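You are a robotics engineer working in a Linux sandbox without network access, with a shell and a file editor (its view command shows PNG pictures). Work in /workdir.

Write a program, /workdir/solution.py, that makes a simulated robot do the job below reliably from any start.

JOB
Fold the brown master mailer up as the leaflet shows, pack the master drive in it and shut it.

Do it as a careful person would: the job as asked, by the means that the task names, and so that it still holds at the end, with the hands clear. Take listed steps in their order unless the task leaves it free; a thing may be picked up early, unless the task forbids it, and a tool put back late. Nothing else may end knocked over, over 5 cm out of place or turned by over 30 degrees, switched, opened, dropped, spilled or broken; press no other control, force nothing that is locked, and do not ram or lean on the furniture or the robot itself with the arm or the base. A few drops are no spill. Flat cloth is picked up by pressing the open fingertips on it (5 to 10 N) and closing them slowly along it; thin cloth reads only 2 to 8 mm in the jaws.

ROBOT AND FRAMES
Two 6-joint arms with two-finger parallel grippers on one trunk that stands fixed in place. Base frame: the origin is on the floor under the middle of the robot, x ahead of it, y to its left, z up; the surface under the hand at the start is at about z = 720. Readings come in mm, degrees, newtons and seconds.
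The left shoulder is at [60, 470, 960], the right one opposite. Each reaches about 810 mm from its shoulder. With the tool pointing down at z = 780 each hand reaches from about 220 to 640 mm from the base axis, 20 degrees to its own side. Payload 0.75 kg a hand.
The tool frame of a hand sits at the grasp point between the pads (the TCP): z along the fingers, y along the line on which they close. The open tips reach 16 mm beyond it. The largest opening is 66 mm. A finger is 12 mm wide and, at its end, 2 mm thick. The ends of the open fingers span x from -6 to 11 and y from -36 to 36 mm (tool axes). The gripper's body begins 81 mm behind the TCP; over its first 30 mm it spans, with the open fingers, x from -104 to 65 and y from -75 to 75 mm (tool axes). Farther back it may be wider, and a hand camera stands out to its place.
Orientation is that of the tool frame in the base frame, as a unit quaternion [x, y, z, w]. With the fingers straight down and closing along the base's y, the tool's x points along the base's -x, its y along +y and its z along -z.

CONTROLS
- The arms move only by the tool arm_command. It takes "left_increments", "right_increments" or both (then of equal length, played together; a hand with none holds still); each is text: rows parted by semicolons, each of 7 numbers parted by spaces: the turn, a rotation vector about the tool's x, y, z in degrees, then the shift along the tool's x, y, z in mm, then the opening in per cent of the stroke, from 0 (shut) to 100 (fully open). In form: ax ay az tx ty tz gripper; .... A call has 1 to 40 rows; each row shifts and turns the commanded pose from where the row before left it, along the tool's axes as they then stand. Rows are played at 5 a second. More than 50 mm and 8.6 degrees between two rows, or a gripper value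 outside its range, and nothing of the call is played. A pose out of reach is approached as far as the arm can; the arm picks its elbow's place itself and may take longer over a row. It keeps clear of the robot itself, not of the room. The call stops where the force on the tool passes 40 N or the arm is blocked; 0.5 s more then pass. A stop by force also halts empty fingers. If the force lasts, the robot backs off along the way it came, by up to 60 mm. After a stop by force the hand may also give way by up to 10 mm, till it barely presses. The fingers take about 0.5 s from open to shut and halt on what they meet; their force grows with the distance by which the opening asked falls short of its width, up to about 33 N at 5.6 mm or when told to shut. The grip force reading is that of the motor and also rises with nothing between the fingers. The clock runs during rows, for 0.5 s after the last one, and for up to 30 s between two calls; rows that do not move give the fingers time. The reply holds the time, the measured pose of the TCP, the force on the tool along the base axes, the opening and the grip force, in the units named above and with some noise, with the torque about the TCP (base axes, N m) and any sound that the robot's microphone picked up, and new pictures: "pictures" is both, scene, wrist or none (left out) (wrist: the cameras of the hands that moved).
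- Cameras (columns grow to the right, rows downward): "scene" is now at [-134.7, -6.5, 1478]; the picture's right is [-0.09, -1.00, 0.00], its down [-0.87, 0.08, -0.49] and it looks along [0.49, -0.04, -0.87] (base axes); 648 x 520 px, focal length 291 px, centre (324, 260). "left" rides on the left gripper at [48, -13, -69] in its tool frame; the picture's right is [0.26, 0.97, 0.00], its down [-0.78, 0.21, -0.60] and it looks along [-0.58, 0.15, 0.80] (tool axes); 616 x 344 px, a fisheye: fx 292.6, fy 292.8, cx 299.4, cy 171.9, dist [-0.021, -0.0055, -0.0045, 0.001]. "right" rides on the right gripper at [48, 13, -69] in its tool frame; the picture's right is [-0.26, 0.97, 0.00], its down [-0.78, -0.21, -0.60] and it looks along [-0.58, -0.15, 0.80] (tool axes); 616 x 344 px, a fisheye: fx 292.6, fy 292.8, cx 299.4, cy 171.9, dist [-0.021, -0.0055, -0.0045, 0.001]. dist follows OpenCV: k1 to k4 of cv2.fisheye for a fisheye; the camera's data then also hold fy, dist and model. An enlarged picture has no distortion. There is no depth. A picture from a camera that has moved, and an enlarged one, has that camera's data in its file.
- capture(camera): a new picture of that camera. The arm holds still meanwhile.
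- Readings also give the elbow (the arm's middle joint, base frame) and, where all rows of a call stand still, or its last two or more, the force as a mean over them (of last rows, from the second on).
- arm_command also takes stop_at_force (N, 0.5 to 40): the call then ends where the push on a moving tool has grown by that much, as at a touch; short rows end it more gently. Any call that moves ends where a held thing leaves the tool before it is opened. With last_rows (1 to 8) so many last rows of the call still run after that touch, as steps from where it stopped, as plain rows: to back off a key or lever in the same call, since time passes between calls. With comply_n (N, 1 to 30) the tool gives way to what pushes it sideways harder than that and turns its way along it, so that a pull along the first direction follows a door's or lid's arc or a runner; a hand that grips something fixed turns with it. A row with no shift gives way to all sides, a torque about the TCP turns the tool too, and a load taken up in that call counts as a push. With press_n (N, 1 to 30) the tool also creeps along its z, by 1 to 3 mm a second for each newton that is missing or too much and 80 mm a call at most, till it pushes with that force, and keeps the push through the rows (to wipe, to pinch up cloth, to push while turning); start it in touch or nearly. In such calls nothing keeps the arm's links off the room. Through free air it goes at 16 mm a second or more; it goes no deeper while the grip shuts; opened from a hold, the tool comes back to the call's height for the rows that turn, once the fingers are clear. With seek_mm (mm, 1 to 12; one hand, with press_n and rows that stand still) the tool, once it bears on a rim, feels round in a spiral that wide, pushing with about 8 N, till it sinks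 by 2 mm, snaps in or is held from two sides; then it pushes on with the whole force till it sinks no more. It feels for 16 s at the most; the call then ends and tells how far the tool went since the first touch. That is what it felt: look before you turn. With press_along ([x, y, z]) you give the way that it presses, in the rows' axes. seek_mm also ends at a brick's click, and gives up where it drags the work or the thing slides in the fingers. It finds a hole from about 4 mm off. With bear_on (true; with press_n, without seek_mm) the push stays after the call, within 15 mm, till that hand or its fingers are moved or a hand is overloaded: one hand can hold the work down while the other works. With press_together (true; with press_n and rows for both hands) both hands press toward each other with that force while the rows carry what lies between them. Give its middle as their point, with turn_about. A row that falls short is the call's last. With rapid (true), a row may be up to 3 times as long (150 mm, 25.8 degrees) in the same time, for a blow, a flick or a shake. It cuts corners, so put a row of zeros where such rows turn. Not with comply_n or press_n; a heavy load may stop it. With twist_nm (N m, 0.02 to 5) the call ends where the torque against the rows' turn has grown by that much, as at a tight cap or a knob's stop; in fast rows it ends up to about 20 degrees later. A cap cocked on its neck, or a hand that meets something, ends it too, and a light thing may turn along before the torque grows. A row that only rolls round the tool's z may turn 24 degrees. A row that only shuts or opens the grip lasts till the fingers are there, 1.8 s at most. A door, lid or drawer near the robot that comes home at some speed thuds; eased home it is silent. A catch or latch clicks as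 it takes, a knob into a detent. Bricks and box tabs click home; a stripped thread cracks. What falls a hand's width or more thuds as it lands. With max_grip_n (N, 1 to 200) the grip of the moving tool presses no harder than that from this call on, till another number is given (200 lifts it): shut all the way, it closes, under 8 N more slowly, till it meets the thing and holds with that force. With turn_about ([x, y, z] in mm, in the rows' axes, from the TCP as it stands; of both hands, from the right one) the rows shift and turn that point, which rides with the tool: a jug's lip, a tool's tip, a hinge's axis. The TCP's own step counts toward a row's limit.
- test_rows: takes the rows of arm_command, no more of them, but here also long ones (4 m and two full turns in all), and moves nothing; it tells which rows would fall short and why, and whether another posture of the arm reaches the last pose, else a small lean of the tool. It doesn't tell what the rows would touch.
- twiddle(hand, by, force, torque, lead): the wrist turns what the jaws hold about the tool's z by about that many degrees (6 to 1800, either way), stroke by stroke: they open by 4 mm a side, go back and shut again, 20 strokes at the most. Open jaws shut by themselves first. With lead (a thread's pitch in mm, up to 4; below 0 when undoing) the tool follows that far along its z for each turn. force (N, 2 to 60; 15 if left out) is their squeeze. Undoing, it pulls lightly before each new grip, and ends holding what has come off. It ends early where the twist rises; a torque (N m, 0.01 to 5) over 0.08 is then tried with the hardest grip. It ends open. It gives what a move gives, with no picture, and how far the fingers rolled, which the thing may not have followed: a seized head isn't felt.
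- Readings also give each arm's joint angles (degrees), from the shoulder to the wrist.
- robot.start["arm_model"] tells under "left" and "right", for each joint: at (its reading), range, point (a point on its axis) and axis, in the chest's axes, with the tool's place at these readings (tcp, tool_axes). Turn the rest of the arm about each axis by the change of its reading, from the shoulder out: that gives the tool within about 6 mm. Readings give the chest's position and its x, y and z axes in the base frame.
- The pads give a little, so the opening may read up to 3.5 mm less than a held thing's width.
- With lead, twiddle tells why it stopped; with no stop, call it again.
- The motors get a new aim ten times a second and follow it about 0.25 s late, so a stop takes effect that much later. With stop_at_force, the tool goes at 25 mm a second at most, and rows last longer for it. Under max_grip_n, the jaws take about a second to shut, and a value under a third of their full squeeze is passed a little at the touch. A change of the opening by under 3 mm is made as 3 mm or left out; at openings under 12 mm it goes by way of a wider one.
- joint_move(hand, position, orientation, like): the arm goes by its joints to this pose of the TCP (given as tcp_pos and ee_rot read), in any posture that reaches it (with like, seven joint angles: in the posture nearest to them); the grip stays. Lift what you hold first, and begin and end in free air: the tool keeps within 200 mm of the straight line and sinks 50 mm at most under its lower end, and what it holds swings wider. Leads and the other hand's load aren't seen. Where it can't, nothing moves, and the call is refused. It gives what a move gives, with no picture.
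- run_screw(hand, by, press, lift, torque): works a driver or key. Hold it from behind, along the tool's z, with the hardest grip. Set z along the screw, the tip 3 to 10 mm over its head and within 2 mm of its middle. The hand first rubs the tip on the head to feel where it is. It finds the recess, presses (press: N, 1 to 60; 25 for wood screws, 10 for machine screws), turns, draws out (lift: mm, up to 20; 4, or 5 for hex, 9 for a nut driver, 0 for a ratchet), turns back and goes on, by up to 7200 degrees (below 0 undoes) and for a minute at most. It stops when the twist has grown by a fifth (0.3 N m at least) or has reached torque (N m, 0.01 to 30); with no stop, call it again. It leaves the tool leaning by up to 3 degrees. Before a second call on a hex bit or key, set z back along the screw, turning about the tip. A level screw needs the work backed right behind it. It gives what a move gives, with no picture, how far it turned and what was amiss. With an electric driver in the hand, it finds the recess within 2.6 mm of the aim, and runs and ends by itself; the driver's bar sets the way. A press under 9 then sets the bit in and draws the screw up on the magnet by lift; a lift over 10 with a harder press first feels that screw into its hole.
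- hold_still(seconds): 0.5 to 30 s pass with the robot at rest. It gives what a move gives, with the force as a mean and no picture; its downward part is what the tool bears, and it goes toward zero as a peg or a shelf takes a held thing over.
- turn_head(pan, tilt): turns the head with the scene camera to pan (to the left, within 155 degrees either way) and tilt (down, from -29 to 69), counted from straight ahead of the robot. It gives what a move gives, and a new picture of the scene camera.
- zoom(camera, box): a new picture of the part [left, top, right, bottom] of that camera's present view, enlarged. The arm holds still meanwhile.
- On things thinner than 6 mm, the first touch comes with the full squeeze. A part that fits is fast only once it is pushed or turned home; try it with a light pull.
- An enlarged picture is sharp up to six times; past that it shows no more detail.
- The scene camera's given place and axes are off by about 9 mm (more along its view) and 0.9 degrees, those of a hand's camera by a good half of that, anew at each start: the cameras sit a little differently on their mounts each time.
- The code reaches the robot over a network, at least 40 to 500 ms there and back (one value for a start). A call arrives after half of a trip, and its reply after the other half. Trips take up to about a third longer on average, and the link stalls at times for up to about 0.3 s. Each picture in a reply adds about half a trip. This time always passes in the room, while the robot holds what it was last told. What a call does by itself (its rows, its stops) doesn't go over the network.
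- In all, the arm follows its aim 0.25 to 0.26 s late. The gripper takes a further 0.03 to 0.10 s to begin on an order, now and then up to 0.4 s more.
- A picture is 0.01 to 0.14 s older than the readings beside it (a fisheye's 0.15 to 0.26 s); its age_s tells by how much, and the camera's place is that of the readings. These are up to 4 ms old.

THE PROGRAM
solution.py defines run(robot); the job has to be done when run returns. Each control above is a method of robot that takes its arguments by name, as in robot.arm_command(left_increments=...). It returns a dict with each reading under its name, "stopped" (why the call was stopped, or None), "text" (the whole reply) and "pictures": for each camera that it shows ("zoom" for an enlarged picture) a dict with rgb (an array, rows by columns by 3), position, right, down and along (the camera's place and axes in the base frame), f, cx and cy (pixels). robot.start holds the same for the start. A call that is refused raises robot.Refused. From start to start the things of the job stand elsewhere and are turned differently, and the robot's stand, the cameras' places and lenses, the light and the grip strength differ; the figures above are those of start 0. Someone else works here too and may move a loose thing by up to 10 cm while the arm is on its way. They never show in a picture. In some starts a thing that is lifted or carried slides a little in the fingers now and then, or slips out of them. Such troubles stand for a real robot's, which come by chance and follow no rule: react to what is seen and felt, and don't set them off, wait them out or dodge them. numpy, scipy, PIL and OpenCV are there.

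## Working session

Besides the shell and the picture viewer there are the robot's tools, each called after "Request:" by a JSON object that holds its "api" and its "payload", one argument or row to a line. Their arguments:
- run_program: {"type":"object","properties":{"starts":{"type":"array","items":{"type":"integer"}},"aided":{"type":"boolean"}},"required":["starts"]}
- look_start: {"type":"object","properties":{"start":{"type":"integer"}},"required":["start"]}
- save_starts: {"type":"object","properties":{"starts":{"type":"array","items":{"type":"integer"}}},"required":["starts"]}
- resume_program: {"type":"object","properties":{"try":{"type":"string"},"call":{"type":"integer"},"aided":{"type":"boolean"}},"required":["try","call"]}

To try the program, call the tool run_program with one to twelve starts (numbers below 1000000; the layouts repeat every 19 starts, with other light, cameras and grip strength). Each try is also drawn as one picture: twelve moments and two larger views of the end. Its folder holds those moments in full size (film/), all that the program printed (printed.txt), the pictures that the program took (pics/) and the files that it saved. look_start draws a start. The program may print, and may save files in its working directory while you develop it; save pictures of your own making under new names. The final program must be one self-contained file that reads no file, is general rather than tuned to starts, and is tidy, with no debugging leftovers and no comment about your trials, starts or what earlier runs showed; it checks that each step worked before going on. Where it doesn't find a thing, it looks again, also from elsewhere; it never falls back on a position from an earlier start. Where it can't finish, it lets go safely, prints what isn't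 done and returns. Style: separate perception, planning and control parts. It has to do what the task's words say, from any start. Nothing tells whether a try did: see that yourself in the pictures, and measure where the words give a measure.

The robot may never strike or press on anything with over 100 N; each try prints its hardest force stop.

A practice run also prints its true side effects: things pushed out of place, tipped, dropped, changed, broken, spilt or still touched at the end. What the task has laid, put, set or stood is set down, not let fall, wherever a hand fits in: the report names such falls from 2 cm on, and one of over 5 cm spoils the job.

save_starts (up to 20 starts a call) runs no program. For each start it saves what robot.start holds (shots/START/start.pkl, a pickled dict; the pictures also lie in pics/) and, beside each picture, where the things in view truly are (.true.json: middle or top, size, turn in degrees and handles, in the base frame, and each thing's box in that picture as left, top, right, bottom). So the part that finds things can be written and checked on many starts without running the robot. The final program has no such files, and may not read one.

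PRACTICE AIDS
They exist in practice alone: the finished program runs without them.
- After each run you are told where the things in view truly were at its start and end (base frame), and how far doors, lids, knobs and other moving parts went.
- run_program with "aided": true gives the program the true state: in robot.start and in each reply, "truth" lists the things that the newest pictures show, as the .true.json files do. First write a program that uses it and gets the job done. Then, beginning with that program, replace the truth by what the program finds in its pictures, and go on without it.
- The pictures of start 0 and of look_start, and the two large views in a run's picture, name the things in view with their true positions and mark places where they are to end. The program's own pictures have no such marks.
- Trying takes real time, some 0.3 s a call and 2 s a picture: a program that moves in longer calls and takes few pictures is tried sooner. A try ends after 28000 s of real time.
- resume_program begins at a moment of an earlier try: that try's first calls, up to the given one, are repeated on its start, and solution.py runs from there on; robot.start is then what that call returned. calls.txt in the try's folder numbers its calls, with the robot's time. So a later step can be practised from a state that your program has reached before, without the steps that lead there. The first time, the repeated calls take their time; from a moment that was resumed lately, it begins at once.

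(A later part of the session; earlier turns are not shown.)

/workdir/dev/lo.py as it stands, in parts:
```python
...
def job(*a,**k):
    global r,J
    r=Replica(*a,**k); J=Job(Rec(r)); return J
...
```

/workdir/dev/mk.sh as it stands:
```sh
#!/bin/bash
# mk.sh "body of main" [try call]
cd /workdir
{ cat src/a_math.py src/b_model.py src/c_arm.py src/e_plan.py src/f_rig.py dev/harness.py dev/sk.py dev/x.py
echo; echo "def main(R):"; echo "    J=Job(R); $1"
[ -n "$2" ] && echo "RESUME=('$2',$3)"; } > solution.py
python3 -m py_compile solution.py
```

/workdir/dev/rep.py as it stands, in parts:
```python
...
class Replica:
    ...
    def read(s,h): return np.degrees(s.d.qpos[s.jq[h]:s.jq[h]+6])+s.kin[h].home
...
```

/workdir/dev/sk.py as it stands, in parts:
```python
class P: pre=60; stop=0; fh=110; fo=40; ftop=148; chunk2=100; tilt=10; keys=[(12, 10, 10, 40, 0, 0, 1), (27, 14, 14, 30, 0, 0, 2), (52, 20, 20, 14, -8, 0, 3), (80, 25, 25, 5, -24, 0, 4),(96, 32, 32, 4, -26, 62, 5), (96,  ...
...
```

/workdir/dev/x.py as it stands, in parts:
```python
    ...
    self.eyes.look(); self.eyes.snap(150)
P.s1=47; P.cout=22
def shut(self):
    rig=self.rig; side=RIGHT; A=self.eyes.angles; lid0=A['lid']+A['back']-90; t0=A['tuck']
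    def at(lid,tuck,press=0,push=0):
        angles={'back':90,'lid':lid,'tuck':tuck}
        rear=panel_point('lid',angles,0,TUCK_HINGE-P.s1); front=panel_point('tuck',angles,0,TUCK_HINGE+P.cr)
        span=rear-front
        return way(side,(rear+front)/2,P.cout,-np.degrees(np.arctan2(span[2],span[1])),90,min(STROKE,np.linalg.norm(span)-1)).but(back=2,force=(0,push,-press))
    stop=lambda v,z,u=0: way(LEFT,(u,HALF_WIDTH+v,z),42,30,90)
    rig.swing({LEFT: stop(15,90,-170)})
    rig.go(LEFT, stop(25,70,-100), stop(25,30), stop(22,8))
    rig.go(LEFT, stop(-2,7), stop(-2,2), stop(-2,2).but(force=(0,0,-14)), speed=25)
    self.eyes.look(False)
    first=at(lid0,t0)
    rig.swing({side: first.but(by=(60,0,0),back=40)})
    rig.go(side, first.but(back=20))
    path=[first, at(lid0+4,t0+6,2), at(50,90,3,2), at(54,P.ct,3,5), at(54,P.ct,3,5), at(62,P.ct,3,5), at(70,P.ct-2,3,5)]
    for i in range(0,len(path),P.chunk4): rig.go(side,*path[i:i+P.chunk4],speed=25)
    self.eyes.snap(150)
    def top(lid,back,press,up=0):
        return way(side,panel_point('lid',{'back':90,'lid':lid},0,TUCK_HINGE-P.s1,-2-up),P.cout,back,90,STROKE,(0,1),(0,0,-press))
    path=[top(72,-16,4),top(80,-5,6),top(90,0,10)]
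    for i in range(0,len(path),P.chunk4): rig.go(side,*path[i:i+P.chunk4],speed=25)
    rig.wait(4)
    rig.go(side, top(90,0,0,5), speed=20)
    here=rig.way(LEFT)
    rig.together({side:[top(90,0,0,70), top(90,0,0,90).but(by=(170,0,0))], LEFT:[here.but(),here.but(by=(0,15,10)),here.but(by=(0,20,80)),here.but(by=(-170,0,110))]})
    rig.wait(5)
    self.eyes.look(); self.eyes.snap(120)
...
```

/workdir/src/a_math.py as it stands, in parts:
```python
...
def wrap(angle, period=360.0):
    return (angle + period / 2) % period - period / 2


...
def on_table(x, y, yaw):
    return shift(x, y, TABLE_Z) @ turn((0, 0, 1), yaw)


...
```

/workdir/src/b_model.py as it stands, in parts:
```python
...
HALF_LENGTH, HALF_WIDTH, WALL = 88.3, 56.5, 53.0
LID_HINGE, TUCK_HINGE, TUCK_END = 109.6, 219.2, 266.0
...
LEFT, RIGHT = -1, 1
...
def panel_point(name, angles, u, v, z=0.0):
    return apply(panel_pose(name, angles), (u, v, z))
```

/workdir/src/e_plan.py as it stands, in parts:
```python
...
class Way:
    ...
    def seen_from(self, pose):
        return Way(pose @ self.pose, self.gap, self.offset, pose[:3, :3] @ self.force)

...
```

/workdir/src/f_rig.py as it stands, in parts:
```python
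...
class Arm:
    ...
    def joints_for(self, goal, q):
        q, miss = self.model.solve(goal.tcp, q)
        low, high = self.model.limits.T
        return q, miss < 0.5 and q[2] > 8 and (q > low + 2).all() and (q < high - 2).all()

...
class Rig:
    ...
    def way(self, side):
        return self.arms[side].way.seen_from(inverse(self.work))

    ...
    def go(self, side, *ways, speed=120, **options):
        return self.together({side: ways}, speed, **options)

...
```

```bash
cd /workdir; cat dev/rep.py dev/lo.py dev/mon.py dev/fit0.py dev/sh.sh; ls runs; ls runs/034*; tail -60 runs/034*/out.txt
```

```text
# local replica of robot + blank (design aid)
import mujoco, pickle, json, sys, os
for _f in ('a_math','b_model','c_arm'): exec(open('/workdir/src/%s.py'%_f).read())
from scipy.spatial import ConvexHull
def pname(n): return n if isinstance(n,str) else ('l ' if n[1]<0 else 'r ')+n[0]
TN={'front':'front wall','back':'back wall','lid':'lid','tuck':'tuck flap','front ear':'front ear','back ear':'back ear','outer':'outer wall','top':'wall top','inner':'inner wall','wing':'lid wing'}
def tname(n): return 'brown master mailer '+(TN[n] if isinstance(n,str) else HAND[n[1]]+' '+TN[n[0]])
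def S(v): return ' '.join('%.6f'%x for x in np.ravel(v))
def quat(R): q=Rotation.from_matrix(R).as_quat(); return S([q[3],*q[:3]])
LEN={'front':170,'back':170,'lid':154,'tuck':143,'front ear':48,'back ear':48,'outer':116,'top':109,'inner':109,'wing':100}
class Refused(Exception): pass
class Replica:
    Refused=Refused
    def __init__(s,start=12,pose=None,drive=None,ang={},seed=0,err=0.,kcrease=2.8e-5,mucard=.5):
        st=pickle.load(open('/workdir/shots/%d/start.pkl'%start,'rb')); tr={x['name']:x for x in json.load(open('/workdir/shots/%d/pics/000_scene.true.json'%start))['things']}
        s.rng=np.random.default_rng(seed); b=tr['brown master mailer']; d=tr['master drive']
        pose=pose or (*b['centre'][:2],b['yaw']); drive=drive or (*d['centre'][:2],d['yaw'])
        s.kin={h:Kinematics(st['arm_model'][h],np.array([0,0,960.])) for h in ('left','right')}
        meshes=[]; 
        def mesh(V): meshes.append('<mesh name="m%d" vertex="%s"/>'%(len(meshes),S(np.array(V)/1000))); return 'm%d'%(len(meshes)-1)
        def body(n):
            par,p,o,out=PANELS[n]; out=np.array(out,float); k=n if isinstance(n,str) else n[0]
            parts=[out]
            if k=='inner': parts=[out[np.abs(out[:,0])<199]]
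            if 'ear' in k: out[:,1]=np.sign(out[:,1])*np.maximum(np.abs(out[:,1]),62.5)
            if k=='front': parts=[out[(out[:,0]>9)],out[out[:,0]<-9],np.array([(-10,-56.5),(10,-56.5),(10,-100),(-10,-100)])]; parts[0]=np.r_[parts[0],[[10,-56.5]]]; parts[1]=np.r_[parts[1],[[-10,-56.5]]]
            x='<body name="%s"'%pname(n)+(' pos="%s" quat="%s"><freejoint name="box"/>'%(S([pose[0]/1e3,pose[1]/1e3,.72]),quat(turn((0,0,1),pose[2])[:3,:3])) if par is None else
               '><joint name="%s" pos="%s" axis="%s" armature="4e-5" damping=".004" stiffness="%f" frictionloss="%f" solreffriction=".004 1" solimpfriction=".999 .9999 .001"/>'%(pname(n),S([p[0]/1e3,p[1]/1e3,.0015]),S([o[1],-o[0],0]),kcrease*LEN[k]*57.3,kcrease*LEN[k]*7.5))
            for i,P in enumerate(parts): x+='<geom name="%s#%d" type="mesh" mesh="%s" density="170" friction="%f .002 .0001" rgba=".75 .55 .33 1"/>'%(pname(n),i,mesh([(*q,z) for q in P for z in (0,3)]),mucard)
            return x+''.join(body(c) for c in PANELS if PANELS[c][0]==n)+'</body>'
        def box(nm,x,y,z,c='.25 .25 .28'): return '<geom name="%s" type="box" pos="%s" size="%s" rgba="%s 1" mass=".05" friction=".6 .002 .0001"/>'%(nm,S([np.mean(a)/1e3 for a in (x,y,z)]),S([abs(a[1]-a[0])/2e3 for a in (x,y,z)]),c)
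        arms='';act=''; s.mount={}
        for h,K in s.kin.items():
            x=''
            for j in range(6):
                x+='<body name="%s%d" gravcomp="1"><joint name="%s%d" pos="%s" axis="%s" armature="%f" damping="%f" solreffriction=".004 1" solimpfriction=".98 .99 .001" frictionloss=".1"/><inertial pos="%s" mass=".3" diaginertia=".001 .001 .001"/>'%(h,j,h,j,S(K.points[j]/1e3),S(K.axes[j]),[.1,.3,.2,.03,.03,.02][j],STIFFNESS[j]*57.3e-3*.09,S(K.points[j]/1e3))
                if j in(1,2,4): x+='<geom name="%s link%d" type="capsule" fromto="%s" size="%f" rgba=".3 .3 .35 1"/>'%(h,j,S([K.points[j]/1e3,(K.points[{1:2,2:4}[j]] if j<4 else (K.points[4]+K.points[5])/2)/1e3]),.028)
                act+='<position name="%s%d" joint="%s%d" kp="%f"/>'%(h,j,h,j,STIFFNESS[j]*57.3e-3)
            E=frame(spin(err*s.rng.normal(0,1,3)*[.6,.6,3]),err*s.rng.normal(0,1,3)*[1.2,1.2,.8]); s.mount[h]=E; T=K.tool@E
            x+='<body name="%s tool" gravcomp="1" pos="%s" quat="%s">'%(h,S(T[:3,3]/1e3),quat(T[:3,:3]))
            x+=box(h+' rail',(-25,25),(-75,75),(-100,-75))+box(h+' motor',(-25,25),(-28,28),(-140,-100))+box(h+' d405',(-113,-60),(-22,22),(-142,-98),'.6 .6 .65')+box(h+' mount',(-60,-25),(-18,18),(-130,-100))+box(h+' cam',(25,65),(-22,22),(-93,-70),'.2 .3 .6')
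            for g in (1,-1):
                x+='<body name="%s f%d" gravcomp="1"><joint name="%s f%d" type="slide" axis="0 %d 0" range="0 .033" armature=".5" damping="60"/>'%(h,g,h,g,g)
                sec=[(16,-2,10,0,2),(0,-6,13,0,9),(-50,-24,33,5.5,29),(-75,-24,33,8,30)]
                for i in range(3): x+='<geom name="%s finger%d_%d" type="mesh" mesh="%s" mass=".02" friction="1 .005 .0001" condim="4" rgba=".15 .15 .15 1"/>'%(h,g,i,mesh([(a,g*b,z) for z,x0,x1,y0,y1 in sec[i:i+2] for a in (x0,x1) for b in (y0,y1)]))
                x+='</body>'
            act+='<position name="%s g" joint="%s f1" kp="24000" forcerange="-66 66"/>'%(h,h)
            arms+=x+'</body>'*7
        xml='''<mujoco><compiler angle="radian"/><option timestep=".001" integrator="implicitfast" cone="elliptic" impratio="100"/>
<default><geom solref=".004 1" solimp=".98 .999 .0005"/></default><asset>%s</asset><worldbody>
<geom name="table" type="plane" pos="0 0 .72" size="1 1 .1" friction=".5 .002 .0001" rgba=".45 .6 .45 1"/>%s%s%s%s
<body name="drive" pos="%s" quat="%s"><freejoint name="drive"/><geom name="drive" type="box" size=".048 .027 .0105" mass=".12" friction=".5 .002 .0001" rgba="1 .45 .1 1"/></body></worldbody>
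<contact>%s</contact><equality>%s</equality><actuator>%s</actuator></mujoco>'''
        card=body('base')
        xml=xml%(''.join(meshes),box('platform',(-100,178),(-380,380),(760,833),'.5 .5 .5'),box('leaflet',(625,630),(-500,500),(720,960),'.9 .9 .85'),card,arms,S([drive[0]/1e3,drive[1]/1e3,.7306]),quat(turn((0,0,1),drive[2])[:3,:3]),
            ''.join('<exclude body1="%s f1" body2="%s f-1"/><exclude body1="%s4" body2="%s tool"/><exclude body1="%s2" body2="%s4"/>'%((h,)*6) for h in s.kin),''.join('<joint joint1="%s f1" joint2="%s f-1" solref=".004 1"/>'%(h,h) for h in s.kin),act)
        m=s.m=mujoco.MjModel.from_xml_string(xml); d=s.d=mujoco.MjData(m)
        s.cr=[n for n in PANELS if n!='base']; s.cq=np.array([m.joint(pname(n)).qposadr[0] for n in s.cr]); s.cj=np.array([m.joint(pname(n)).id for n in s.cr]); s.a0=np.array([ang.get(n,0.) for n in s.cr],float); d.qpos[s.cq]=np.radians(s.a0)
        s.jq={h:m.joint(h+'0').qposadr[0] for h in s.kin}; s.jd={h:m.joint(h+'0').dofadr[0] for h in s.kin}; s.ja={h:m.actuator(h+'0').id for h in s.kin}
        s.cmd={h:K.tool.copy() for h,K in s.kin.items()}; s.q={h:K.home.copy() for h,K in s.kin.items()}; s.g={h:66. for h in s.kin}; s.gs=dict(s.g); s.latched=set(); s.events=[]; s.touch={}; s.old={}; s.peak=0
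        for h in s.kin: d.qpos[s.jq[h]+6:s.jq[h]+8]=.033; s.aim(h,s.q[h]); s.fric(h)
        s.owner=[m.geom(i).name.split(' ')[0] if m.geom(i).name.split(' ')[0] in s.kin else None for i in range(m.ngeom)]
        s.film=[]; s.wait(.3); s.start=s.reply(); s.start['arm_model']=st['arm_model']; s.start['pictures']=st['pictures']
    def aim(s,h,q): s.d.ctrl[s.ja[h]:s.ja[h]+6]=np.radians(q-s.kin[h].home)
    def fric(s,h):
        sag,band=s.kin[h].droop(s.q[h]); i=s.jd[h]; s.d.qfrc_applied[i:i+6]=sag*STIFFNESS/1e3; s.m.dof_frictionloss[i:i+6]=band*STIFFNESS/1e3
    def tick(s):
        d=s.d
        for h in s.kin: s.gs[h]+=np.clip(s.g[h]-s.gs[h],-2.6,2.6); d.ctrl[s.ja[h]+6]=(s.gs[h] if s.gs[h]>0 else -3)/2e3
        a=np.degrees(d.qpos[s.cq]); e=a-s.a0; y=np.where(e*s.a0>=0,17+.626*np.abs(s.a0),17+.2*np.abs(s.a0)); ov=np.abs(e)-y
        s.a0+=np.sign(e)*(np.maximum(ov,0)*.02/4.5/1.626+np.maximum(ov-9,0)/1.626*.3)
        sp=s.a0.copy()
        for sd_ in (LEFT,RIGHT):
            ii=[s.cr.index((k,sd_)) for k in ('outer','top','inner')]
            if sd_ not in s.latched and abs(a[ii[0]]-90)<8 and abs(a[ii].sum()-270)<4: s.latched.add(sd_); s.events.append('click'); s.m.jnt_stiffness[s.cj[ii]]=3
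            if sd_ in s.latched: sp[ii]=90
        s.m.qpos_spring[s.cq]=np.radians(sp); mujoco.mj_step(s.m,d,20)
    def forces(s):
        F={h:np.zeros(3) for h in s.kin}; f=np.zeros(6); d=s.d
        for i in range(d.ncon):
            c=d.contact[i]; o=s.owner[c.geom1],s.owner[c.geom2]
            if not(o[0] or o[1]): continue
            mujoco.mj_contactForce(s.m,d,i,f); w=c.frame.reshape(3,3).T@f[:3]
            if o[0]: F[o[0]]-=w
            if o[1]: F[o[1]]+=w
            if f[0]>.3:
                n=[s.m.geom(g).name.split('#')[0] for g in (c.geom1,c.geom2)]; n=[x.replace('left ','L.').replace('right ','R.').replace('finger1_','f+').replace('finger-1_','f-') for x in n]
                n=[x[:-1] if x[2:4] in('f+','f-') else x for x in n]; k='/'.join(n if o[0] else n[::-1]); s.touch[k]=max(s.touch.get(k,0),f[0])
        return F
    def wait(s,t):
        for i in range(int(t/.02)): s.tick()
    def read(s,h): return np.degrees(s.d.qpos[s.jq[h]:s.jq[h]+6])+s.kin[h].home
    def bpose(s,n): b=s.d.body(n); return frame(b.xmat.reshape(3,3),b.xpos*1e3)
    def truth(s):
        T=s.bpose('base'); out=[dict(name='brown master mailer',centre=list(apply(T,[0,0,1.5])),yaw=round(yaw_of(T),1),tilt=round(np.degrees(np.arccos(min(1,T[2,2])))))]
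        D=s.bpose('drive'); out.append(dict(name='master drive',centre=list(D[:3,3]),yaw=yaw_of(D),tilt=round(np.degrees(np.arccos(min(1,D[2,2]))))))
        for n,i in zip(s.cr,s.cq):
            p=PANELS[n][1]; v={'back ear':83.5,'front ear':-83.5}.get(n[0],p[1])
            out.append(dict(name=tname(n),now=np.degrees(s.d.qpos[i]),pivot=list(apply(s.bpose(pname(n)),[p[0],v,1.5]))))
        return out
    def reply(s,stopped=None):
        F=s.forces(); r=dict(stopped=stopped,time=s.d.time,truth=s.truth(),pictures={},text=' '.join(s.events+([stopped] if stopped else [])+['%s:%.0f'%kv for kv in s.touch.items() if kv[0] not in s.old or kv[1]>s.old[kv[0]]*1.4+2])); s.events=[]; s.old=s.touch; s.touch={}
        r['chest position']=[0,0,960.]
        for h,K in s.kin.items():
            q=s.read(h); T=K.chain(q)[0]
            r.update({h+'_tcp_pos':list(T[:3,3]),h+'_ee_rot':list(Rotation.from_matrix(T[:3,:3]).as_quat()),h+'_wrist_force':list(F[h]),h+'_opening':s.d.qpos[s.jq[h]+6]*2e3,h+'_joint angles':list(np.insert(q,2,0))})
        s.film.append(s.d.qpos.copy()); return r
    def follow(s,Q,G,dt=.2):
        n=int(round(dt/.02)); F0=s.forces()
        for i in range(len(next(iter(Q.values())))):
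            for h in Q:
                if G: s.g[h]=G[h][i]
            for k in range(n):
                for h in Q: s.aim(h,s.q[h]+(Q[h][i]-s.q[h])*(k+1)/n)
                s.tick()
                if k%3==2:
                    F=s.forces(); f=max(np.linalg.norm(F[h]) for h in Q); s.peak=max(s.peak,f)
                    if f>40:
                        for h in Q: s.q[h]=s.read(h); s.cmd[h]=s.kin[h].chain(s.q[h])[0]; s.aim(h,s.q[h])
                        s.wait(.5); return s.reply('force')
            for h in Q: s.q[h]=Q[h][i]; s.fric(h)
        s.wait(.7); return s.reply()
    def arm_command(s,pictures='none',**kw):
        Q={};G={}
        for h,K in s.kin.items():
            if h+'_increments' not in kw: continue
            rows=np.array([[float(x) for x in r.split()] for r in kw[h+'_increments'].split(';')]); q=s.q[h]; Q[h]=[]; G[h]=rows[:,6]*.66
            if len(rows)>40 or np.linalg.norm(rows[:,:3],axis=1).max()>8.6 or np.linalg.norm(rows[:,3:6],axis=1).max()>50: raise Refused('rows')
            for r in rows:
                s.cmd[h]=s.cmd[h]@frame(spin(r[:3]),r[3:6]); q,e=K.solve(s.cmd[h],q)
                if e>.5 or (q<K.limits[:,0]).any() or (q>K.limits[:,1]).any(): s.events.append('LIMIT %s %s'%(h,q.round()))
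                q=np.clip(q,*K.limits.T); Q[h].append(q)
        return s.follow(Q,G)
    def joint_move(s,hand,position,orientation,like=None):
        T=frame(Rotation.from_quat(orientation).as_matrix(),position); K=s.kin[hand]; q,e=K.solve(T,np.array(like)[JOINTS] if like is not None else s.q[hand])
        if e>.5 or (q<K.limits[:,0]).any() or (q>K.limits[:,1]).any(): raise Refused('joint_move %s'%q.round())
        s.cmd[hand]=T; n=int(np.abs(q-s.q[hand]).max()/12)+4
        return s.follow({hand:[s.q[hand]+(q-s.q[hand])*(i+1)/n for i in range(n)]},None)
    def hold_still(s,seconds): s.wait(seconds); return s.reply()
    def capture(s,camera): r=s.reply(); r['pictures']={'scene':s.start['pictures']['scene']}; return r
    def zoom(s,camera,box): return s.reply()
    def turn_head(s,pan,tilt): return s.capture('scene')
    def render(s,k,eye=(-260,-330,300),at=(0,0,50),f=1.25,w=440,h=330):
        d=mujoco.MjData(s.m); d.qpos[:]=s.film[k]; mujoco.mj_kinematics(s.m,d); b=d.body('base'); T=on_table(*b.xpos[:2]*1e3,yaw_of(b.xmat.reshape(3,3)))
        E=apply(T,eye); z=unit(apply(T,at)-E); x=unit(np.cross(z,[0,0,1])); y=np.cross(z,x); X,Y=np.meshgrid(np.arange(w)-w/2,np.arange(h)-h/2)
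        V=z*f*w+X[...,None]*x+Y[...,None]*y; V/=np.linalg.norm(V,axis=2,keepdims=True); gid=np.zeros(w*h,np.int32); D=np.zeros(w*h); N=np.zeros(w*h*3)
        s.m.geom_group[s.m.geom('platform').id]=3; s.m.geom_group[s.m.geom('leaflet').id]=3
        mujoco.mj_multiRay(s.m,d,E/1e3,V.ravel(),np.array([1,1,1,0,0,0],np.uint8),1,-1,gid,D,N,w*h,10.)
        N=N.reshape(h,w,3); gid=gid.reshape(h,w); im=s.m.geom_rgba[gid][...,:3]*(.55+.45*np.abs(N@unit([-.5,.3,.8])))[...,None]+.05
        bid=s.m.geom_bodyid[gid]; ed=(bid!=np.roll(bid,1,0))|(bid!=np.roll(bid,1,1)); im[ed]*=.3
        im=(np.clip(im,0,1)*255).astype(np.uint8)[...,::-1].copy(); cv2.putText(im,str(k),(4,16),0,.55,(255,255,255),2); return im
    def sheet(s,ks,n=3,**kw):
        ims=[s.render(k,**kw) for k in ks]
        while len(ims)%n: ims.append(ims[0]*0)
        cv2.imwrite('/workdir/pics/t.png',np.vstack([np.hstack(ims[i:i+n]) for i in range(0,len(ims),n)]))
# usage: python3 dev/lo.py "code"   (r = replica is made by the code)
import sys
exec(open('/workdir/dev/rep.py').read())
for _f in ('src/e_plan.py','src/f_rig.py','dev/harness.py','dev/sk.py','dev/x.py'): exec(compile(open('/workdir/'+_f).read(),_f,'exec'))
ECHO=True
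def job(*a,**k):
    global r,J
    r=Replica(*a,**k); J=Job(Rec(r)); return J
try: exec(sys.argv[1])
except Trouble as e: print('TROUBLE',e)
if len(sys.argv)>2: exec(sys.argv[2])
import sys,glob,cv2,numpy as np
d=sorted(glob.glob('/workdir/runs/'+sys.argv[1]+'*'))[-1]
fs=[f for f in sorted(glob.glob(d+'/pics/*.png')) if not f.split('/')[-1].startswith('000')]
if len(sys.argv)>2 and sys.argv[2]: fs=[f for f in fs if any(k in f.split('/')[-1] for k in sys.argv[2].split(','))]
if len(sys.argv)>3: fs=eval('fs['+sys.argv[3]+']')
n=3 if len(fs)<=9 else 4
w=520 if n==3 else 460; h=int(w*.8); ims=[]
for f in fs:
    im=cv2.imread(f); s=min(w/im.shape[1],h/im.shape[0]); im=cv2.resize(im,None,fx=s,fy=s,interpolation=cv2.INTER_AREA)
    o=np.zeros((h,w,3),np.uint8); o[:im.shape[0],:im.shape[1]]=im[:h,:w]; cv2.putText(o,f.split('/')[-1][:-4],(4,16),0,.55,(255,255,0),2); ims.append(o)
while len(ims)%n: ims.append(ims[0]*0)
cv2.imwrite('/workdir/pics/t.png',np.vstack([np.hstack(ims[i:i+n]) for i in range(0,len(ims),n)]))
exec(open('dev/lib0.py').read())
from scipy.optimize import least_squares
from scipy.ndimage import map_coordinates
# right half outline, counter-clockwise, from the front notch
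HALF=[(0,-99),(5,-100.5),(8.6,-104),(10.2,-109.5),(84.8,-109.5),(84.8,-107.5),(111,-105.8),(135.6,-91.5),(135.6,-63),(132,-59.6),None,
 (140,-58),(140,-54.5),(197,-51.3),(197,-41),(200,-39),(200,-21),(197,-19),(197,19),(200,21),(200,39),(197,41),(197,51.3),(140,54.5),(140,58),None,
 (132,59.6),(135.6,63),(135.6,91.5),(111,105.8),(84.8,107.5),None,(88,114.5),(101,128),(111,142.5),(119.5,158.5),(119.5,198),(77,213),(77,219.2),(71.5,219.2),(71.5,245),(69,254),(62,262),(52,266),(0,266)]
def segs(half):
    S=[]
    for sg in (1,-1):
        for i in range(len(half)-1):
            a,b=half[i],half[i+1]
            if a is None or b is None: continue
            a=np.array([a[0]*sg,a[1]]);b=np.array([b[0]*sg,b[1]])
            S.append((a,b,i) if sg>0 else (b,a,i))
    return S
def samples(step=3):
    P=[];D=[];I=[]
    for a,b,i in segs(HALF):
        l=np.linalg.norm(b-a)
        if l<6: continue
        for t in np.arange(2,l-1.5,step): P.append(a+(b-a)*t/l); D.append((b-a)/l); I.append(i)
    return np.array(P),np.array(D),np.array(I)
def brown(rgb):
    f=rgb.astype(np.float32)+4
    return np.log(f[...,0]/f[...,1])
def moved(pic,x,about):
    R=Rot.from_rotvec(x[3:]/300).as_matrix(); p=dict(pic)
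    p['position']=about+R@(pic['position']-about)+x[:3]
    for k in ('right','down','along'): p[k]=R@pic[k]
    return p
def mailer_T(r):
    T=truth(r); c=np.array(T['base']['centre']); return H(Rz(T['base']['yaw']),[c[0],c[1],720])
def mask(pic):
    rgb=cv2.GaussianBlur(pic['rgb'],(0,0),.7); b=brown(rgb); v=rgb.astype(np.float32).sum(2)
    return b,v
def fitcam(pics,TM,about,x0=None,ranges=(30,20,12,6,3,3),th=3):
    P,D,I=samples(); N=np.c_[D[:,1],-D[:,0]]
    w=lambda A,z:np.c_[A,np.full(len(A),z)]@TM[:3,:3].T+TM[:3,3]
    x=np.zeros(6) if x0 is None else x0.copy()
    M=[mask(p) for p in pics]
    for rg in ranges:
        obs=[]
        for pic,(b,v) in zip(pics,M):
            pc=moved(pic,x,about)
            camm=inv(TM)[:3]@np.r_[pc['position'],1]
            W=w(P,th)
            q=proj(pc,W); t=proj(pc,w(P+D*.5,th))-q; t/=np.linalg.norm(t,axis=1)[:,None]
            n=np.c_[t[:,1],-t[:,0]]; n*=np.sign(((proj(pc,w(P+N*.5,th))-q)*n).sum(1))[:,None]
            facing=((camm[:2]-P)*N).sum(1)>0
            W[facing]=w(P[facing],0); q=proj(pc,W)
            s=np.arange(-rg-3,rg+3.1,.5); Q=q[:,None]+n[:,None]*s[None,:,None]
            B=map_coordinates(b,[Q[...,1]-.5,Q[...,0]-.5],order=1,cval=np.nan); V=map_coordinates(v,[Q[...,1]-.5,Q[...,0]-.5],order=1,cval=0)
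            sc=B[:,:-12]-B[:,12:]; ok=(B[:,:-12]>.12)&(B[:,12:]<.03)&(V[:,:-12]>150)&(V[:,12:]>120)
            g=(B[:,5:-7]-B[:,7:-5])*ok; g=np.nan_to_num(g)
            k=g.argmax(1); good=g.max(1)>.02
            e=np.zeros(len(k))
            for j in np.where(good)[0]:
                seg=B[j,k[j]:k[j]+13]; fr=np.clip((seg-seg[-1])/(seg[0]-seg[-1]),0,1); e[j]=s[k[j]]+.5*(fr.sum()-.5)
            obs.append((pic,W[good],n[good],(q+n*e[:,None])[good],I[good],facing[good],P[good],N[good]))
        def res(x): return np.concatenate([((proj(moved(pic,x,about),W)-q)*n).sum(1) for pic,W,n,q,*_ in obs]+[x*.01])
        x=least_squares(res,x,loss='cauchy',f_scale=max(.7,rg/5)).x
    r=res(x)[:-6]
    return x,r,obs
def overlay(pic,TM,sc=1):
    im=cv2.resize(pic['rgb'],None,fx=sc,fy=sc,interpolation=cv2.INTER_CUBIC)
    for a,b,i in segs(HALF):
        A=np.linspace(a,b,8); q=proj(pic,np.c_[A,np.full(8,3)]@TM[:3,:3].T+TM[:3,3])*sc-.5
        cv2.polylines(im,[(q*16).astype(np.int32)],False,(255,0,255),1,cv2.LINE_AA,4)
    return im
#!/bin/bash
# sh.sh run [from] [to]: the log without hand readings
sed -n "${2:-1},${3:-9999}p" /workdir/runs/$1*/out.txt | sed 's/|[lr][^|]* o[-0-9]\+//g' | awk 'NF>3' | cut -c1-170
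002_start0
003_start8
004_start12
004_start5
005_start12
005_start3
005_start6
006_start14
007_start14
008_start14
009_start14
010_start14
011_start14
012_start14
013_start14
014_start14
015_start14
016_start14
017_start14
018_start14
019_start14
020_start12
021_start12
022_start12
023_start12
024_start12
025_start12
026_start12
027_start12
028_start12
029_start12
030_start12
031_start12
032_start12
033_start12
034_start12
calls.txt
film
film.png
out.txt
pics
printed.txt
rec.pkl
solution.py
95 310 wing (377 44 -91) lid=-4 lw=101 |l -69 42 127 e 1 1 3 F 3 2 -2 o2 
96 312 hold 
97 318 wing B=90 lw=55 |l -120 60 123 e 1 -2 0 F -1 -1 -2 o66 
98 323 wing (384 37 -95) lid=-0 lw=172 |l -72 55 121 e -9 5 -2 F 6 3 1 o3 
99 326 hold 
100 330 wing (383 38 -94) lid=-2 lw=100 |l -138 48 140 e 1 -1 -1 F -3 -3 2 o66 
101 0 capt 
102 333 grab_side |l -151 -40 149 e -1 -1 -1 F -1 -3 1 o40 
103 338 grab_side (382 39 -93) |l -79 -4 37 e 5 -1 -0 F 0 2 -2 o9 
104 341 let_go (382 40 -94) |r 94 -69 115 e -1 2 1 F 4 -2 1 o36 
105 347 grab_side li=100 |r 192 -25 131 e -1 4 1 F 3 -2 2 o0 
106 348 grab_side (375 42 -90) lt=80 |l -80 -4 37 e 1 0 -0 F 2 1 -8 o8 
107 0 capt 
108 356 wing |r 156 63 175 e 1 3 -0 F -2 3 1 o64 
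109 359 wing (376 42 -90) lid=-4 |r 98 61 123 e -1 3 -0 F -5 5 -4 o2 
110 366 wing (375 42 -90) rw=104 |r 76 49 130 e 6 10 6 F -7 2 -6 o2 
111 368 hold 
112 374 wing rw=57 |r 122 61 122 e 0 1 -1 F -2 3 -1 o66 
113 379 wing (376 42 -90) rw=172 |r 54 62 121 e 1 4 -2 F -1 0 -5 o7 
114 382 hold 
115 386 wing rw=100 |r 131 60 140 e 0 2 -1 F 3 -3 2 o66 
116 0 capt 
117 388 tuck |r 115 75 238 e 0 3 0 F -2 5 1 o66 
118 392 tuck |r 30 70 179 e 0 2 -4 F 1 -2 -4 o2 
119 396 tuck B=87 lid=-74 tuck=116 |r 28 155 93 e -1 2 5 F 1 0 -9 o2 
120 401 hold 
121 0 zoom 
122 405 tuck (375 42 -90) B=89 lid=-43 tuck=67 |r 55 106 200 e 0 0 -1 F 4 -4 0 o40 
123 0 capt 
124 410 pack |l -190 -29 130 e 0 1 0 F 0 4 -1 o0 |r 145 77 221 e 0 0 0 F 2 -3 0 o40 
125 0 capt 
126 414 pack |r 216 138 100 e 0 3 -0 F -3 5 1 o66 
127 415 pack |r 218 137 33 e 2 2 -2 F 0 0 -2 o66 
128 418 pack |r 217 138 5 e 1 3 -1 F -3 3 -2 o50 
129 420 pack |r 216 137 98 e 1 1 -2 F 1 0 3 o50 
130 428 pack |r 171 -7 97 e 1 1 -3 F 4 -4 2 o50 
131 431 pack |r 1 3 73 e 1 1 -2 F -5 3 -0 o50 
132 433 pack |r 2 1 23 e 2 -1 -3 F 1 0 -1 o50 
133 435 pack |r 0 3 8 e -1 2 -0 F -3 1 -8 o50 
134 440 pack (377 42 -90) |r 149 -21 131 e 0 2 1 F 2 -3 2 o0 
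135 0 capt 
136 448 close |l -168 59 109 e 2 -1 -1 F 0 3 -1 o0 |r 129 100 183 e -1 2 -0 F -1 2 -0 o0 
137 450 close |r 0 138 171 e 1 0 -2 F -4 7 -1 o0 
138 455 close (377 42 -89) B=91 lid=-22 |r 2 -19 153 e 2 -1 -6 F 0 1 -0 o0 
139 458 close (368 28 -92) |l -16 68 25 e 0 -1 -3 F -2 -4 3 o0 
140 460 close (367 28 -92) |l -16 68 26 e 0 -2 -2 F -3 -5 4 o0 |r -6 -19 130 e 7 5 -7 F -1 0 -1 o0 
141 461 close (366 26 -92) |l -17 67 25 e 2 -6 -3 F 2 3 -2 o0 |r -13 -23 117 e 8 14 -4 F -4 1 0 o0 
142 463 close (365 23 -93) |l -17 66 24 e 6 -12 -4 F 3 4 -2 o0 |r -10 -20 90 e 12 22 -4 F -2 0 -1 o0 
143 464 close (365 22 -93) lid=-23 |l -16 68 24 e 9 -15 -4 F 3 4 -1 o0 |r -11 -21 88 e 12 23 -2 F 1 0 -2 o0 
144 466 close |l -16 68 24 e 9 -15 -4 F 3 3 -1 o0 |r -13 -24 74 e 10 24 -0 F 1 0 -1 o0 
145 467 close |l -16 69 24 e 9 -15 -4 F 1 4 -2 o0 |r -12 -28 60 e 9 23 1 F 2 0 -0 o0 
146 0 zoom 
147 469 close |l -23 76 26 e 2 -2 -2 F -3 -5 3 o0 |r -20 -70 62 e 0 2 -1 F 5 -2 2 o0 
148 472 close |r -4 -23 109 e 1 4 -1 F -5 2 -0 o0 
149 475 close lid=-25 |r 5 -27 40 e 11 -1 -16 F 1 0 -1 o0 
150 480 hold 
151 484 close |l -197 89 127 e -1 0 -3 F -1 -4 3 o0 |r 172 -4 128 e 1 3 -2 F 3 -3 2 o0 
152 487 hold 
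153 0 capt 
154 0 zoom 
```

View /workdir/runs/034_start12/film.png

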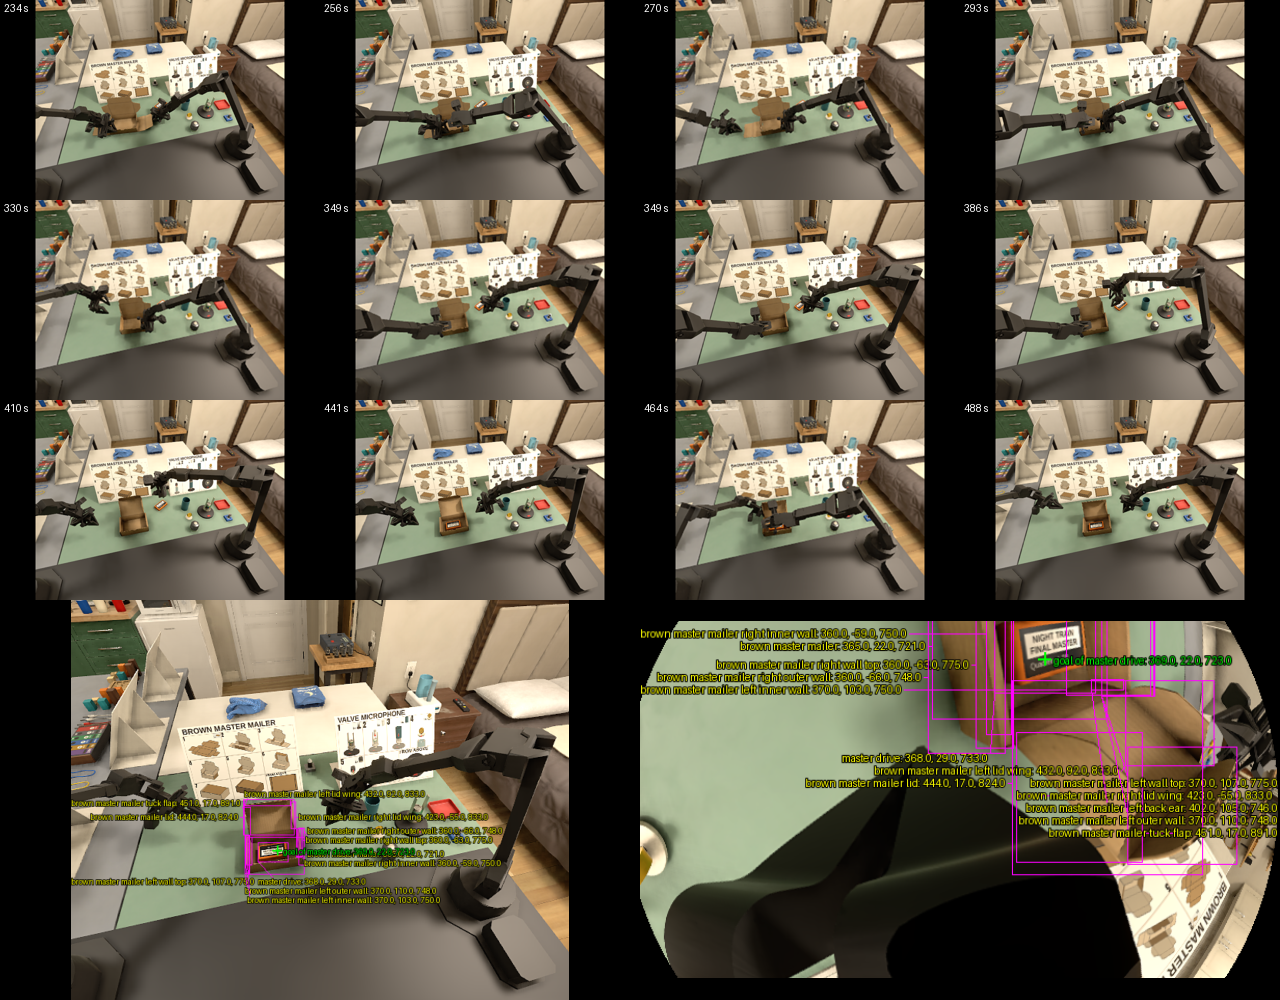

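```bash
cd /workdir; cat > /tmp/a.py <<'E'
job(12)
def qq(side,w,work):
    arm=J.rig.arms[side]; g=w.seen_from(work)
    for roll in (0,120,-120):
        q=arm.joints_for(g,(40,35,85,20,65,roll))[0]; q,f=arm.joints_for(g,np.r_[q[:5],wrap(q[5])])
        if f and q[4]>0: break
    return q.round(),f
for box in ((376,40),(360,45),(350,55)):
  for u in (0,-30,-45):
    for out,back in ((42,30),(42,24),(48,24)):
        print(box,u,out,back,*qq(LEFT,way(LEFT,(u,HALF_WIDTH+15,0),out,back,90),on_table(*box,-90)))
E
python3 dev/lo.py "$(cat /tmp/a.py)" | tail -27
```

```text
(376, 40) 0 42 30 [ 32.  68.  52.  51.  70. -70.] True
(376, 40) 0 42 24 [ 33.  63.  61.  53.  62. -77.] True
(376, 40) 0 48 24 [ 32.  62.  66.  61.  60. -85.] True
(376, 40) -30 42 30 [ 30.  64.  60.  51.  70. -75.] True
(376, 40) -30 42 24 [ 30.  60.  67.  53.  62. -82.] True
(376, 40) -30 48 24 [ 29.  60.  72.  61.  60. -89.] True
(376, 40) -45 42 30 [ 28.  63.  63.  51.  69. -77.] True
(376, 40) -45 42 24 [ 29.  59.  70.  53.  62. -84.] True
(376, 40) -45 48 24 [ 27.  59.  74.  61.  61. -91.] True
(360, 45) 0 42 30 [ 33.  64.  60.  52.  67. -73.] True
(360, 45) 0 42 24 [ 33.  60.  68.  54.  60. -80.] True
(360, 45) 0 48 24 [ 32.  60.  72.  63.  58. -88.] True
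(360, 45) -30 42 30 [ 30.  61.  67.  52.  67. -78.] True
(360, 45) -30 42 24 [ 31.  58.  74.  55.  60. -84.] True
(360, 45) -30 48 24 [ 29.  57.  77.  63.  58. -92.] True
(360, 45) -45 42 30 [ 29.  60.  70.  52.  67. -80.] True
(360, 45) -45 42 24 [ 29.  56.  76.  55.  60. -87.] True
(360, 45) -45 48 24 [ 28.  56.  80.  63.  59. -94.] True
(350, 55) 0 42 30 [ 32.  61.  66.  53.  66. -76.] True
(350, 55) 0 42 24 [ 33.  58.  73.  56.  58. -83.] True
(350, 55) 0 48 24 [ 32.  58.  77.  64.  57. -91.] True
(350, 55) -30 42 30 [ 30.  59.  72.  53.  65. -80.] True
(350, 55) -30 42 24 [ 30.  55.  78.  56.  59. -87.] True
(350, 55) -30 48 24 [ 29.  55.  82.  64.  58. -95.] True
(350, 55) -45 42 30 [ 28.  58.  75.  53.  65. -82.] True
(350, 55) -45 42 24 [ 29.  54.  81.  56.  59. -89.] True
(350, 55) -45 48 24 [ 27.  55.  84.  64.  58. -97.] True
```

```bash
cd /workdir; python3 - <<'E'
s=open('dev/x.py').read()
s=s.replace("stop=lambda v,z,u=0: way(LEFT,(u,HALF_WIDTH+v,z),42,30,90)","stop=lambda v,z,u=P.cu: way(LEFT,(u,HALF_WIDTH+v,z),42,26,90)")
s=s.replace("rear=panel_point('lid',angles,0,TUCK_HINGE-P.s1); front=panel_point('tuck',angles,0,TUCK_HINGE+P.cr)","rear=panel_point('lid',angles,P.cu,TUCK_HINGE-P.s1); front=panel_point('tuck',angles,P.cu,TUCK_HINGE+P.cr)")
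s=s.replace("{'back':90,'lid':lid},0,TUCK_HINGE-P.s1,-2-up)","{'back':90,'lid':lid},P.cu,TUCK_HINGE-P.s1,-2-up)")
s=s.replace("P.s1=47;","P.cu=-15; P.s1=47;")
s=s.replace("rig.go(LEFT, stop(25,70,-100), stop(25,30), stop(22,8))","rig.go(LEFT, stop(22,70,-100), stop(22,30), stop(18,8))")
open('dev/x.py','w').write(s)
E
python3 dev/lo.py "job(12,pose=(376,40,-90),drive=(378,40,-90),ang=PACKED,err=1); r.d.qpos[-5]+=.0035; J.eyes.look(); J.rig.swing({s:J.park(s) for s in HAND}); J.close()" | cut -c1-200
```

```text
1 2 join (376 40 -90) F=90 B=90 lid=-38 tuck=66 lbe=90 lfe=90 lo=90 lt=90 li=90 lw=101 rbe=90 rfe=90 ro=90 rt=90 ri=90 rw=103 
2 3 join 
3 3 capt 
4 6 <module> |l -190 -30 130 e 0 0 0 F 0 0 0 o-1 |r 190 -30 130 e 0 0 0 F 0 0 0 o-1 
5 10 lower_lid |r 130 89 185 e 0 0 -0 F 0 0 0 o-1 
6 12 lower_lid (375 40 -90) |r -1 128 175 e -1 -2 -0 F 0 0 0 o-1 
7 13 lower_lid lid=-33 tuck=69 |r -1 102 171 e -1 -3 -1 F 0 0 -0 o-1 R.f+/tuck:1
8 15 lower_lid (374 39 -91) lid=-23 |r -1 81 178 e 1 1 -1 F 0 -1 -0 o-1 
9 16 lower_lid (372 38 -92) lid=-13 |r -2 59 180 e 2 3 0 F 0 -1 -1 o-1 
10 18 lower_lid lid=-1 |r -2 34 177 e 1 3 1 F 0 -1 -1 o-1 
11 19 lower_lid lid=12 tuck=72 |r -2 9 169 e 0 2 1 F 0 0 -2 o-1 
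12 21 lower_lid lid=24 |r -2 -15 155 e -1 0 2 F 0 0 -2 o-1 R.f-/tuck:1
13 22 lower_lid lid=36 |r -2 -35 138 e -1 -1 2 F 0 -1 -1 o-1 
14 24 lower_lid lid=48 tuck=75 |r -2 -50 117 e -2 -2 2 F 0 0 -1 o-1 
15 25 lower_lid lid=59 |r -2 -61 94 e -2 -3 2 F 0 0 -2 o-1 
16 26 lower_lid lid=65 tuck=77 |r -2 -65 81 e -2 -3 2 F 0 2 -2 o-1 
17 29 hold (373 38 -92) 
18 34 lower_lid (376 38 -92) lid=34 tuck=73 |r 169 -44 171 e 0 0 0 F 0 0 0 o-1 
19 34 capt 
20 37 shut |l -170 72 90 e 0 0 -0 F 0 0 0 o-1 
21 39 shut |l -16 73 6 e -1 -3 -2 F 0 0 0 o-1 
22 42 shut (368 38 -89) lid=33 |l -13 67 5 e -1 3 3 F 4 2 -19 o-1 L.f-/back:1 L.f+/table:19
23 45 shut (367 38 -89) |r 59 10 157 e 0 0 -0 F 0 0 0 o66 
24 47 shut |r -8 0 140 e -1 -1 0 F 0 0 0 o66 
25 48 shut lid=34 |r -15 -8 124 e -1 -2 1 F -1 1 -1 o66 R.f+/tuck:1
26 49 shut (368 39 -89) lid=40 tuck=77 |r -15 -15 117 e -2 -4 -0 F 0 1 -2 o63 R.f-/lid:1
27 51 shut (369 38 -89) lid=52 tuck=87 |r -14 -25 98 e -1 -4 -2 F 0 3 -2 o59 L.f-/back:2
28 52 shut (372 37 -87) lid=58 tuck=113 |r -14 -22 89 e 2 -2 -3 F -3 7 -3 o46 R.f+/tuck:7 L.f-/back:6
29 53 shut (372 36 -87) |r -14 -22 89 e 3 -2 -3 F -3 6 -3 o46 
30 54 shut (373 36 -86) lid=66 |r -14 -25 77 e 4 0 -4 F -2 6 -2 o46 
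31 55 shut (374 35 -85) lid=74 |r -13 -28 65 e 5 1 -5 F -2 5 -2 o47 
32 57 shut (368 35 -85 t3) F=85 tuck=97 |r -10 5 73 e 7 6 -4 F -1 -2 -2 o66 R.f+/front:4
33 58 shut (359 37 -85) lid=79 tuck=95 |r -11 7 67 e 4 2 -2 F -3 2 -8 o66 R.f-/lid:10
34 60 shut (358 37 -85) lid=91 tuck=88 |r -11 6 56 e 4 1 -2 F -2 -2 -11 o66 R.f+/front:10
35 64 hold (360 37 -86) 
36 65 shut |r -14 5 63 e 1 2 0 F 0 0 0 o66 R.f-/lid:5
37 69 shut (359 37 -86) |l -180 82 112 e -1 0 -0 F 0 0 0 o-1 |r 154 -4 148 e 0 0 0 F 0 0 0 o66 
38 74 hold (358 37 -86) 
39 74 capt 
```

```bash
cd /workdir; dev/mk.sh "J.back_wall(); J.front_wall(); J.rest()" 034 135
```

```text
(no output)
```

Request:
{"api": "resume_program", "payload": {
  "try": "034_start12",
  "call": 135,
  "aided": true
}}

```text
start 12: the program ran to its end; ended at 489 s after 21 calls; force stops 0; side effects: master box lid is still touched; picture: runs/035_start12/film.png
truly, at the start (base frame, mm): brown master mailer middle [315.0, 104.0, 721.0], turned -88.0 degrees; master drive middle [510.0, -174.0, 730.0], turned -57.0 degrees; brown master mailer inside top [319.0, 104.0, 723.0], turned -88.0 degrees; brown master mailer right inner wall middle [322.0, -70.0, 721.0], turned to 0.0 degrees (shut 90.0, open 0.0); brown master mailer right wall top middle [321.0, -41.0, 721.0], turned to 0.0 degrees (shut 90.0, open 0.0); brown master mailer right outer wall middle [320.0, -11.0, 721.0], turned to -0.0 degrees (shut 90.0, open 0.0); brown master mailer left back ear middle [392.0, 217.0, 721.0], turned to 0.0 degrees (shut 90.0, open 0.0); brown master mailer left outer wall middle [310.0, 219.0, 721.0], turned to -0.0 degrees (shut 90.0, open 0.0); brown master mailer back wall middle [398.0, 107.0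, 721.0], turned to -0.0 degrees (shut 90.0, open 0.0); brown master mailer left wall top middle [309.0, 249.0, 721.0], turned to 0.0 degrees (shut 90.0, open 0.0); brown master mailer right back ear middle [401.0, -2.0, 721.0], turned to 0.0 degrees (shut 90.0, open 0.0); brown master mailer right front ear middle [238.0, -9.0, 721.0], turned to -0.0 degrees (shut 90.0, open 0.0); brown master mailer left lid wing middle [477.0, 207.0, 721.0], turned to 0.0 degrees (shut 90.0, open 0.0); brown master mailer left inner wall middle [308.0, 278.0, 721.0], turned to 0.0 degrees (shut 90.0, open 0.0); brown master mailer lid middle [479.0, 110.0, 721.0], turned to -0.0 degrees (shut 90.0, open 0.0); brown master mailer left front ear middle [229.0, 210.0, 721.0], turned to -0.0 degrees (shut 90.0, open 0.0)
truly, at the end (base frame, mm): brown master mailer middle [365.0, 40.0, 721.0], turned -84.0 degrees; master drive middle [367.0, 47.0, 733.0], turned 97.0 degrees; brown master mailer inside top [369.0, 41.0, 723.0], turned -84.0 degrees; brown master mailer back wall middle [421.0, 47.0, 748.0], turned to 91.0 degrees (shut 90.0, open 0.0); brown master mailer left back ear middle [387.0, 128.0, 746.0], turned to 89.5 degrees (shut 90.0, open 0.0); brown master mailer lid middle [406.0, 45.0, 827.0], turned to 14.4 degrees (shut 90.0, open 0.0); brown master mailer left inner wall middle [356.0, 121.0, 750.0], turned to 99.7 degrees (shut 90.0, open 0.0); brown master mailer left outer wall middle [355.0, 128.0, 748.0], turned to 89.6 degrees (shut 90.0, open 0.0); brown master mailer left wall top middle [356.0, 125.0, 775.0], turned to 79.4 degrees (shut 90.0, open 0.0); brown master mailer right back ear middle [406.0, -41.0, 746.0], turned to 89.5 degrees (shut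 90.0, open 0.0); brown master mailer left lid wing middle [379.0, 116.0, 824.0], turned to 100.1 degrees (shut 90.0, open 0.0); brown master mailer right inner wall middle [374.0, -41.0, 750.0], turned to 99.3 degrees (shut 90.0, open 0.0); brown master mailer left front ear middle [324.0, 121.0, 747.0], turned to 89.5 degrees (shut 90.0, open 0.0); brown master mailer right outer wall middle [375.0, -48.0, 748.0], turned to 89.6 degrees (shut 90.0, open 0.0); brown master mailer right wall top middle [375.0, -44.0, 775.0], turned to 79.8 degrees (shut 90.0, open 0.0); brown master mailer front wall middle [309.0, 34.0, 748.0], turned to 89.7 degrees (shut 90.0, open 0.0)
truly, parts that move: brown master mailer right inner wall turns from 90 (shut) to 0 (open) degrees: 0 at the start, 0 to 99.9 on the way, 99.3 at the end; brown master mailer right wall top turns from 90 (shut) to 0 (open) degrees: 0 at the start, 0 to 80.5 on the way, 79.8 at the end; brown master mailer right outer wall turns from 90 (shut) to 0 (open) degrees: -0 at the start, -0 to 90.5 on the way, 89.6 at the end; brown master mailer left back ear turns from 90 (shut) to 0 (open) degrees: 0 at the start, 0 to 90 on the way, 89.5 at the end; brown master mailer left outer wall turns from 90 (shut) to 0 (open) degrees: -0 at the start, -0 to 90.5 on the way, 89.6 at the end; brown master mailer back wall turns from 90 (shut) to 0 (open) degrees: -0 at the start, -0 to 91 on the way, 91 at the end; brown master mailer left wall top turns from 90 (shut) to 0 (open) degrees: 0 at the start, 0 to 81.5 on the way, 79.4 at the end; brown master mailer right back ear turns from 90 (shut) to 0 (open) degrees: 0 at the start, 0 to 90 on the way, 89.5 at the end
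```

```bash
cd /workdir; tail -n +136 runs/035*/out.txt | cut -c1-200; python3 dev/mon.py 035 zoom "-6:"
```

```text
136 450 lower_lid |r 129 101 178 e -1 1 -0 F -2 4 0 o0 
137 453 lower_lid |r -1 139 168 e -1 -1 0 F -4 6 -0 o0 
138 454 lower_lid lid=-36 |r 0 113 164 e 0 -2 -3 F 5 -8 1 o0 
139 456 lower_lid lid=-28 |r 2 91 173 e 2 1 -3 F 4 -7 1 o0 
140 458 lower_lid B=90 lid=-17 |r 2 66 178 e 2 2 -2 F 5 -6 0 o0 
141 0 zoom 
142 460 lower_lid lid=-12 tuck=80 |r 3 41 177 e 3 3 -1 F 4 -5 -1 o0 
143 462 lower_lid lid=-1 tuck=83 |r 3 18 171 e 3 4 -1 F 4 -4 0 o0 
144 0 zoom 
145 464 lower_lid lid=12 tuck=84 |r 3 -7 158 e 3 2 -2 F 4 -4 -2 o0 
146 465 lower_lid lid=23 |r 3 -26 144 e 3 3 -1 F 3 -3 -0 o0 
147 467 lower_lid lid=35 tuck=88 |r 4 -42 123 e 4 3 -3 F 0 0 -3 o0 
148 468 lower_lid lid=45 |r 3 -57 101 e 3 2 -2 F 1 -1 -3 o0 
149 470 lower_lid (378 42 -89) lid=9 tuck=77 |r 3 -63 78 e 3 3 -1 F 0 -1 -2 o0 
150 474 hold 
151 478 lower_lid tuck=67 |r 170 -51 169 e 0 -1 -1 F 4 -3 0 o0 
152 0 capt 
153 0 zoom 
154 483 shut |l -170 72 90 e 0 1 0 F 1 4 -1 o0 
155 486 shut (377 42 -89) lid=14 |l -16 72 4 e -2 -4 -4 F 2 3 -2 o0 
156 489 shut (365 40 -84) |l -10 69 -1 e -1 0 -3 F 4 2 -19 o0 
TROUBLE the right hand cannot reach [370. -86. 867.] [ 39.  71.  17.  38. 125. -43.]
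```

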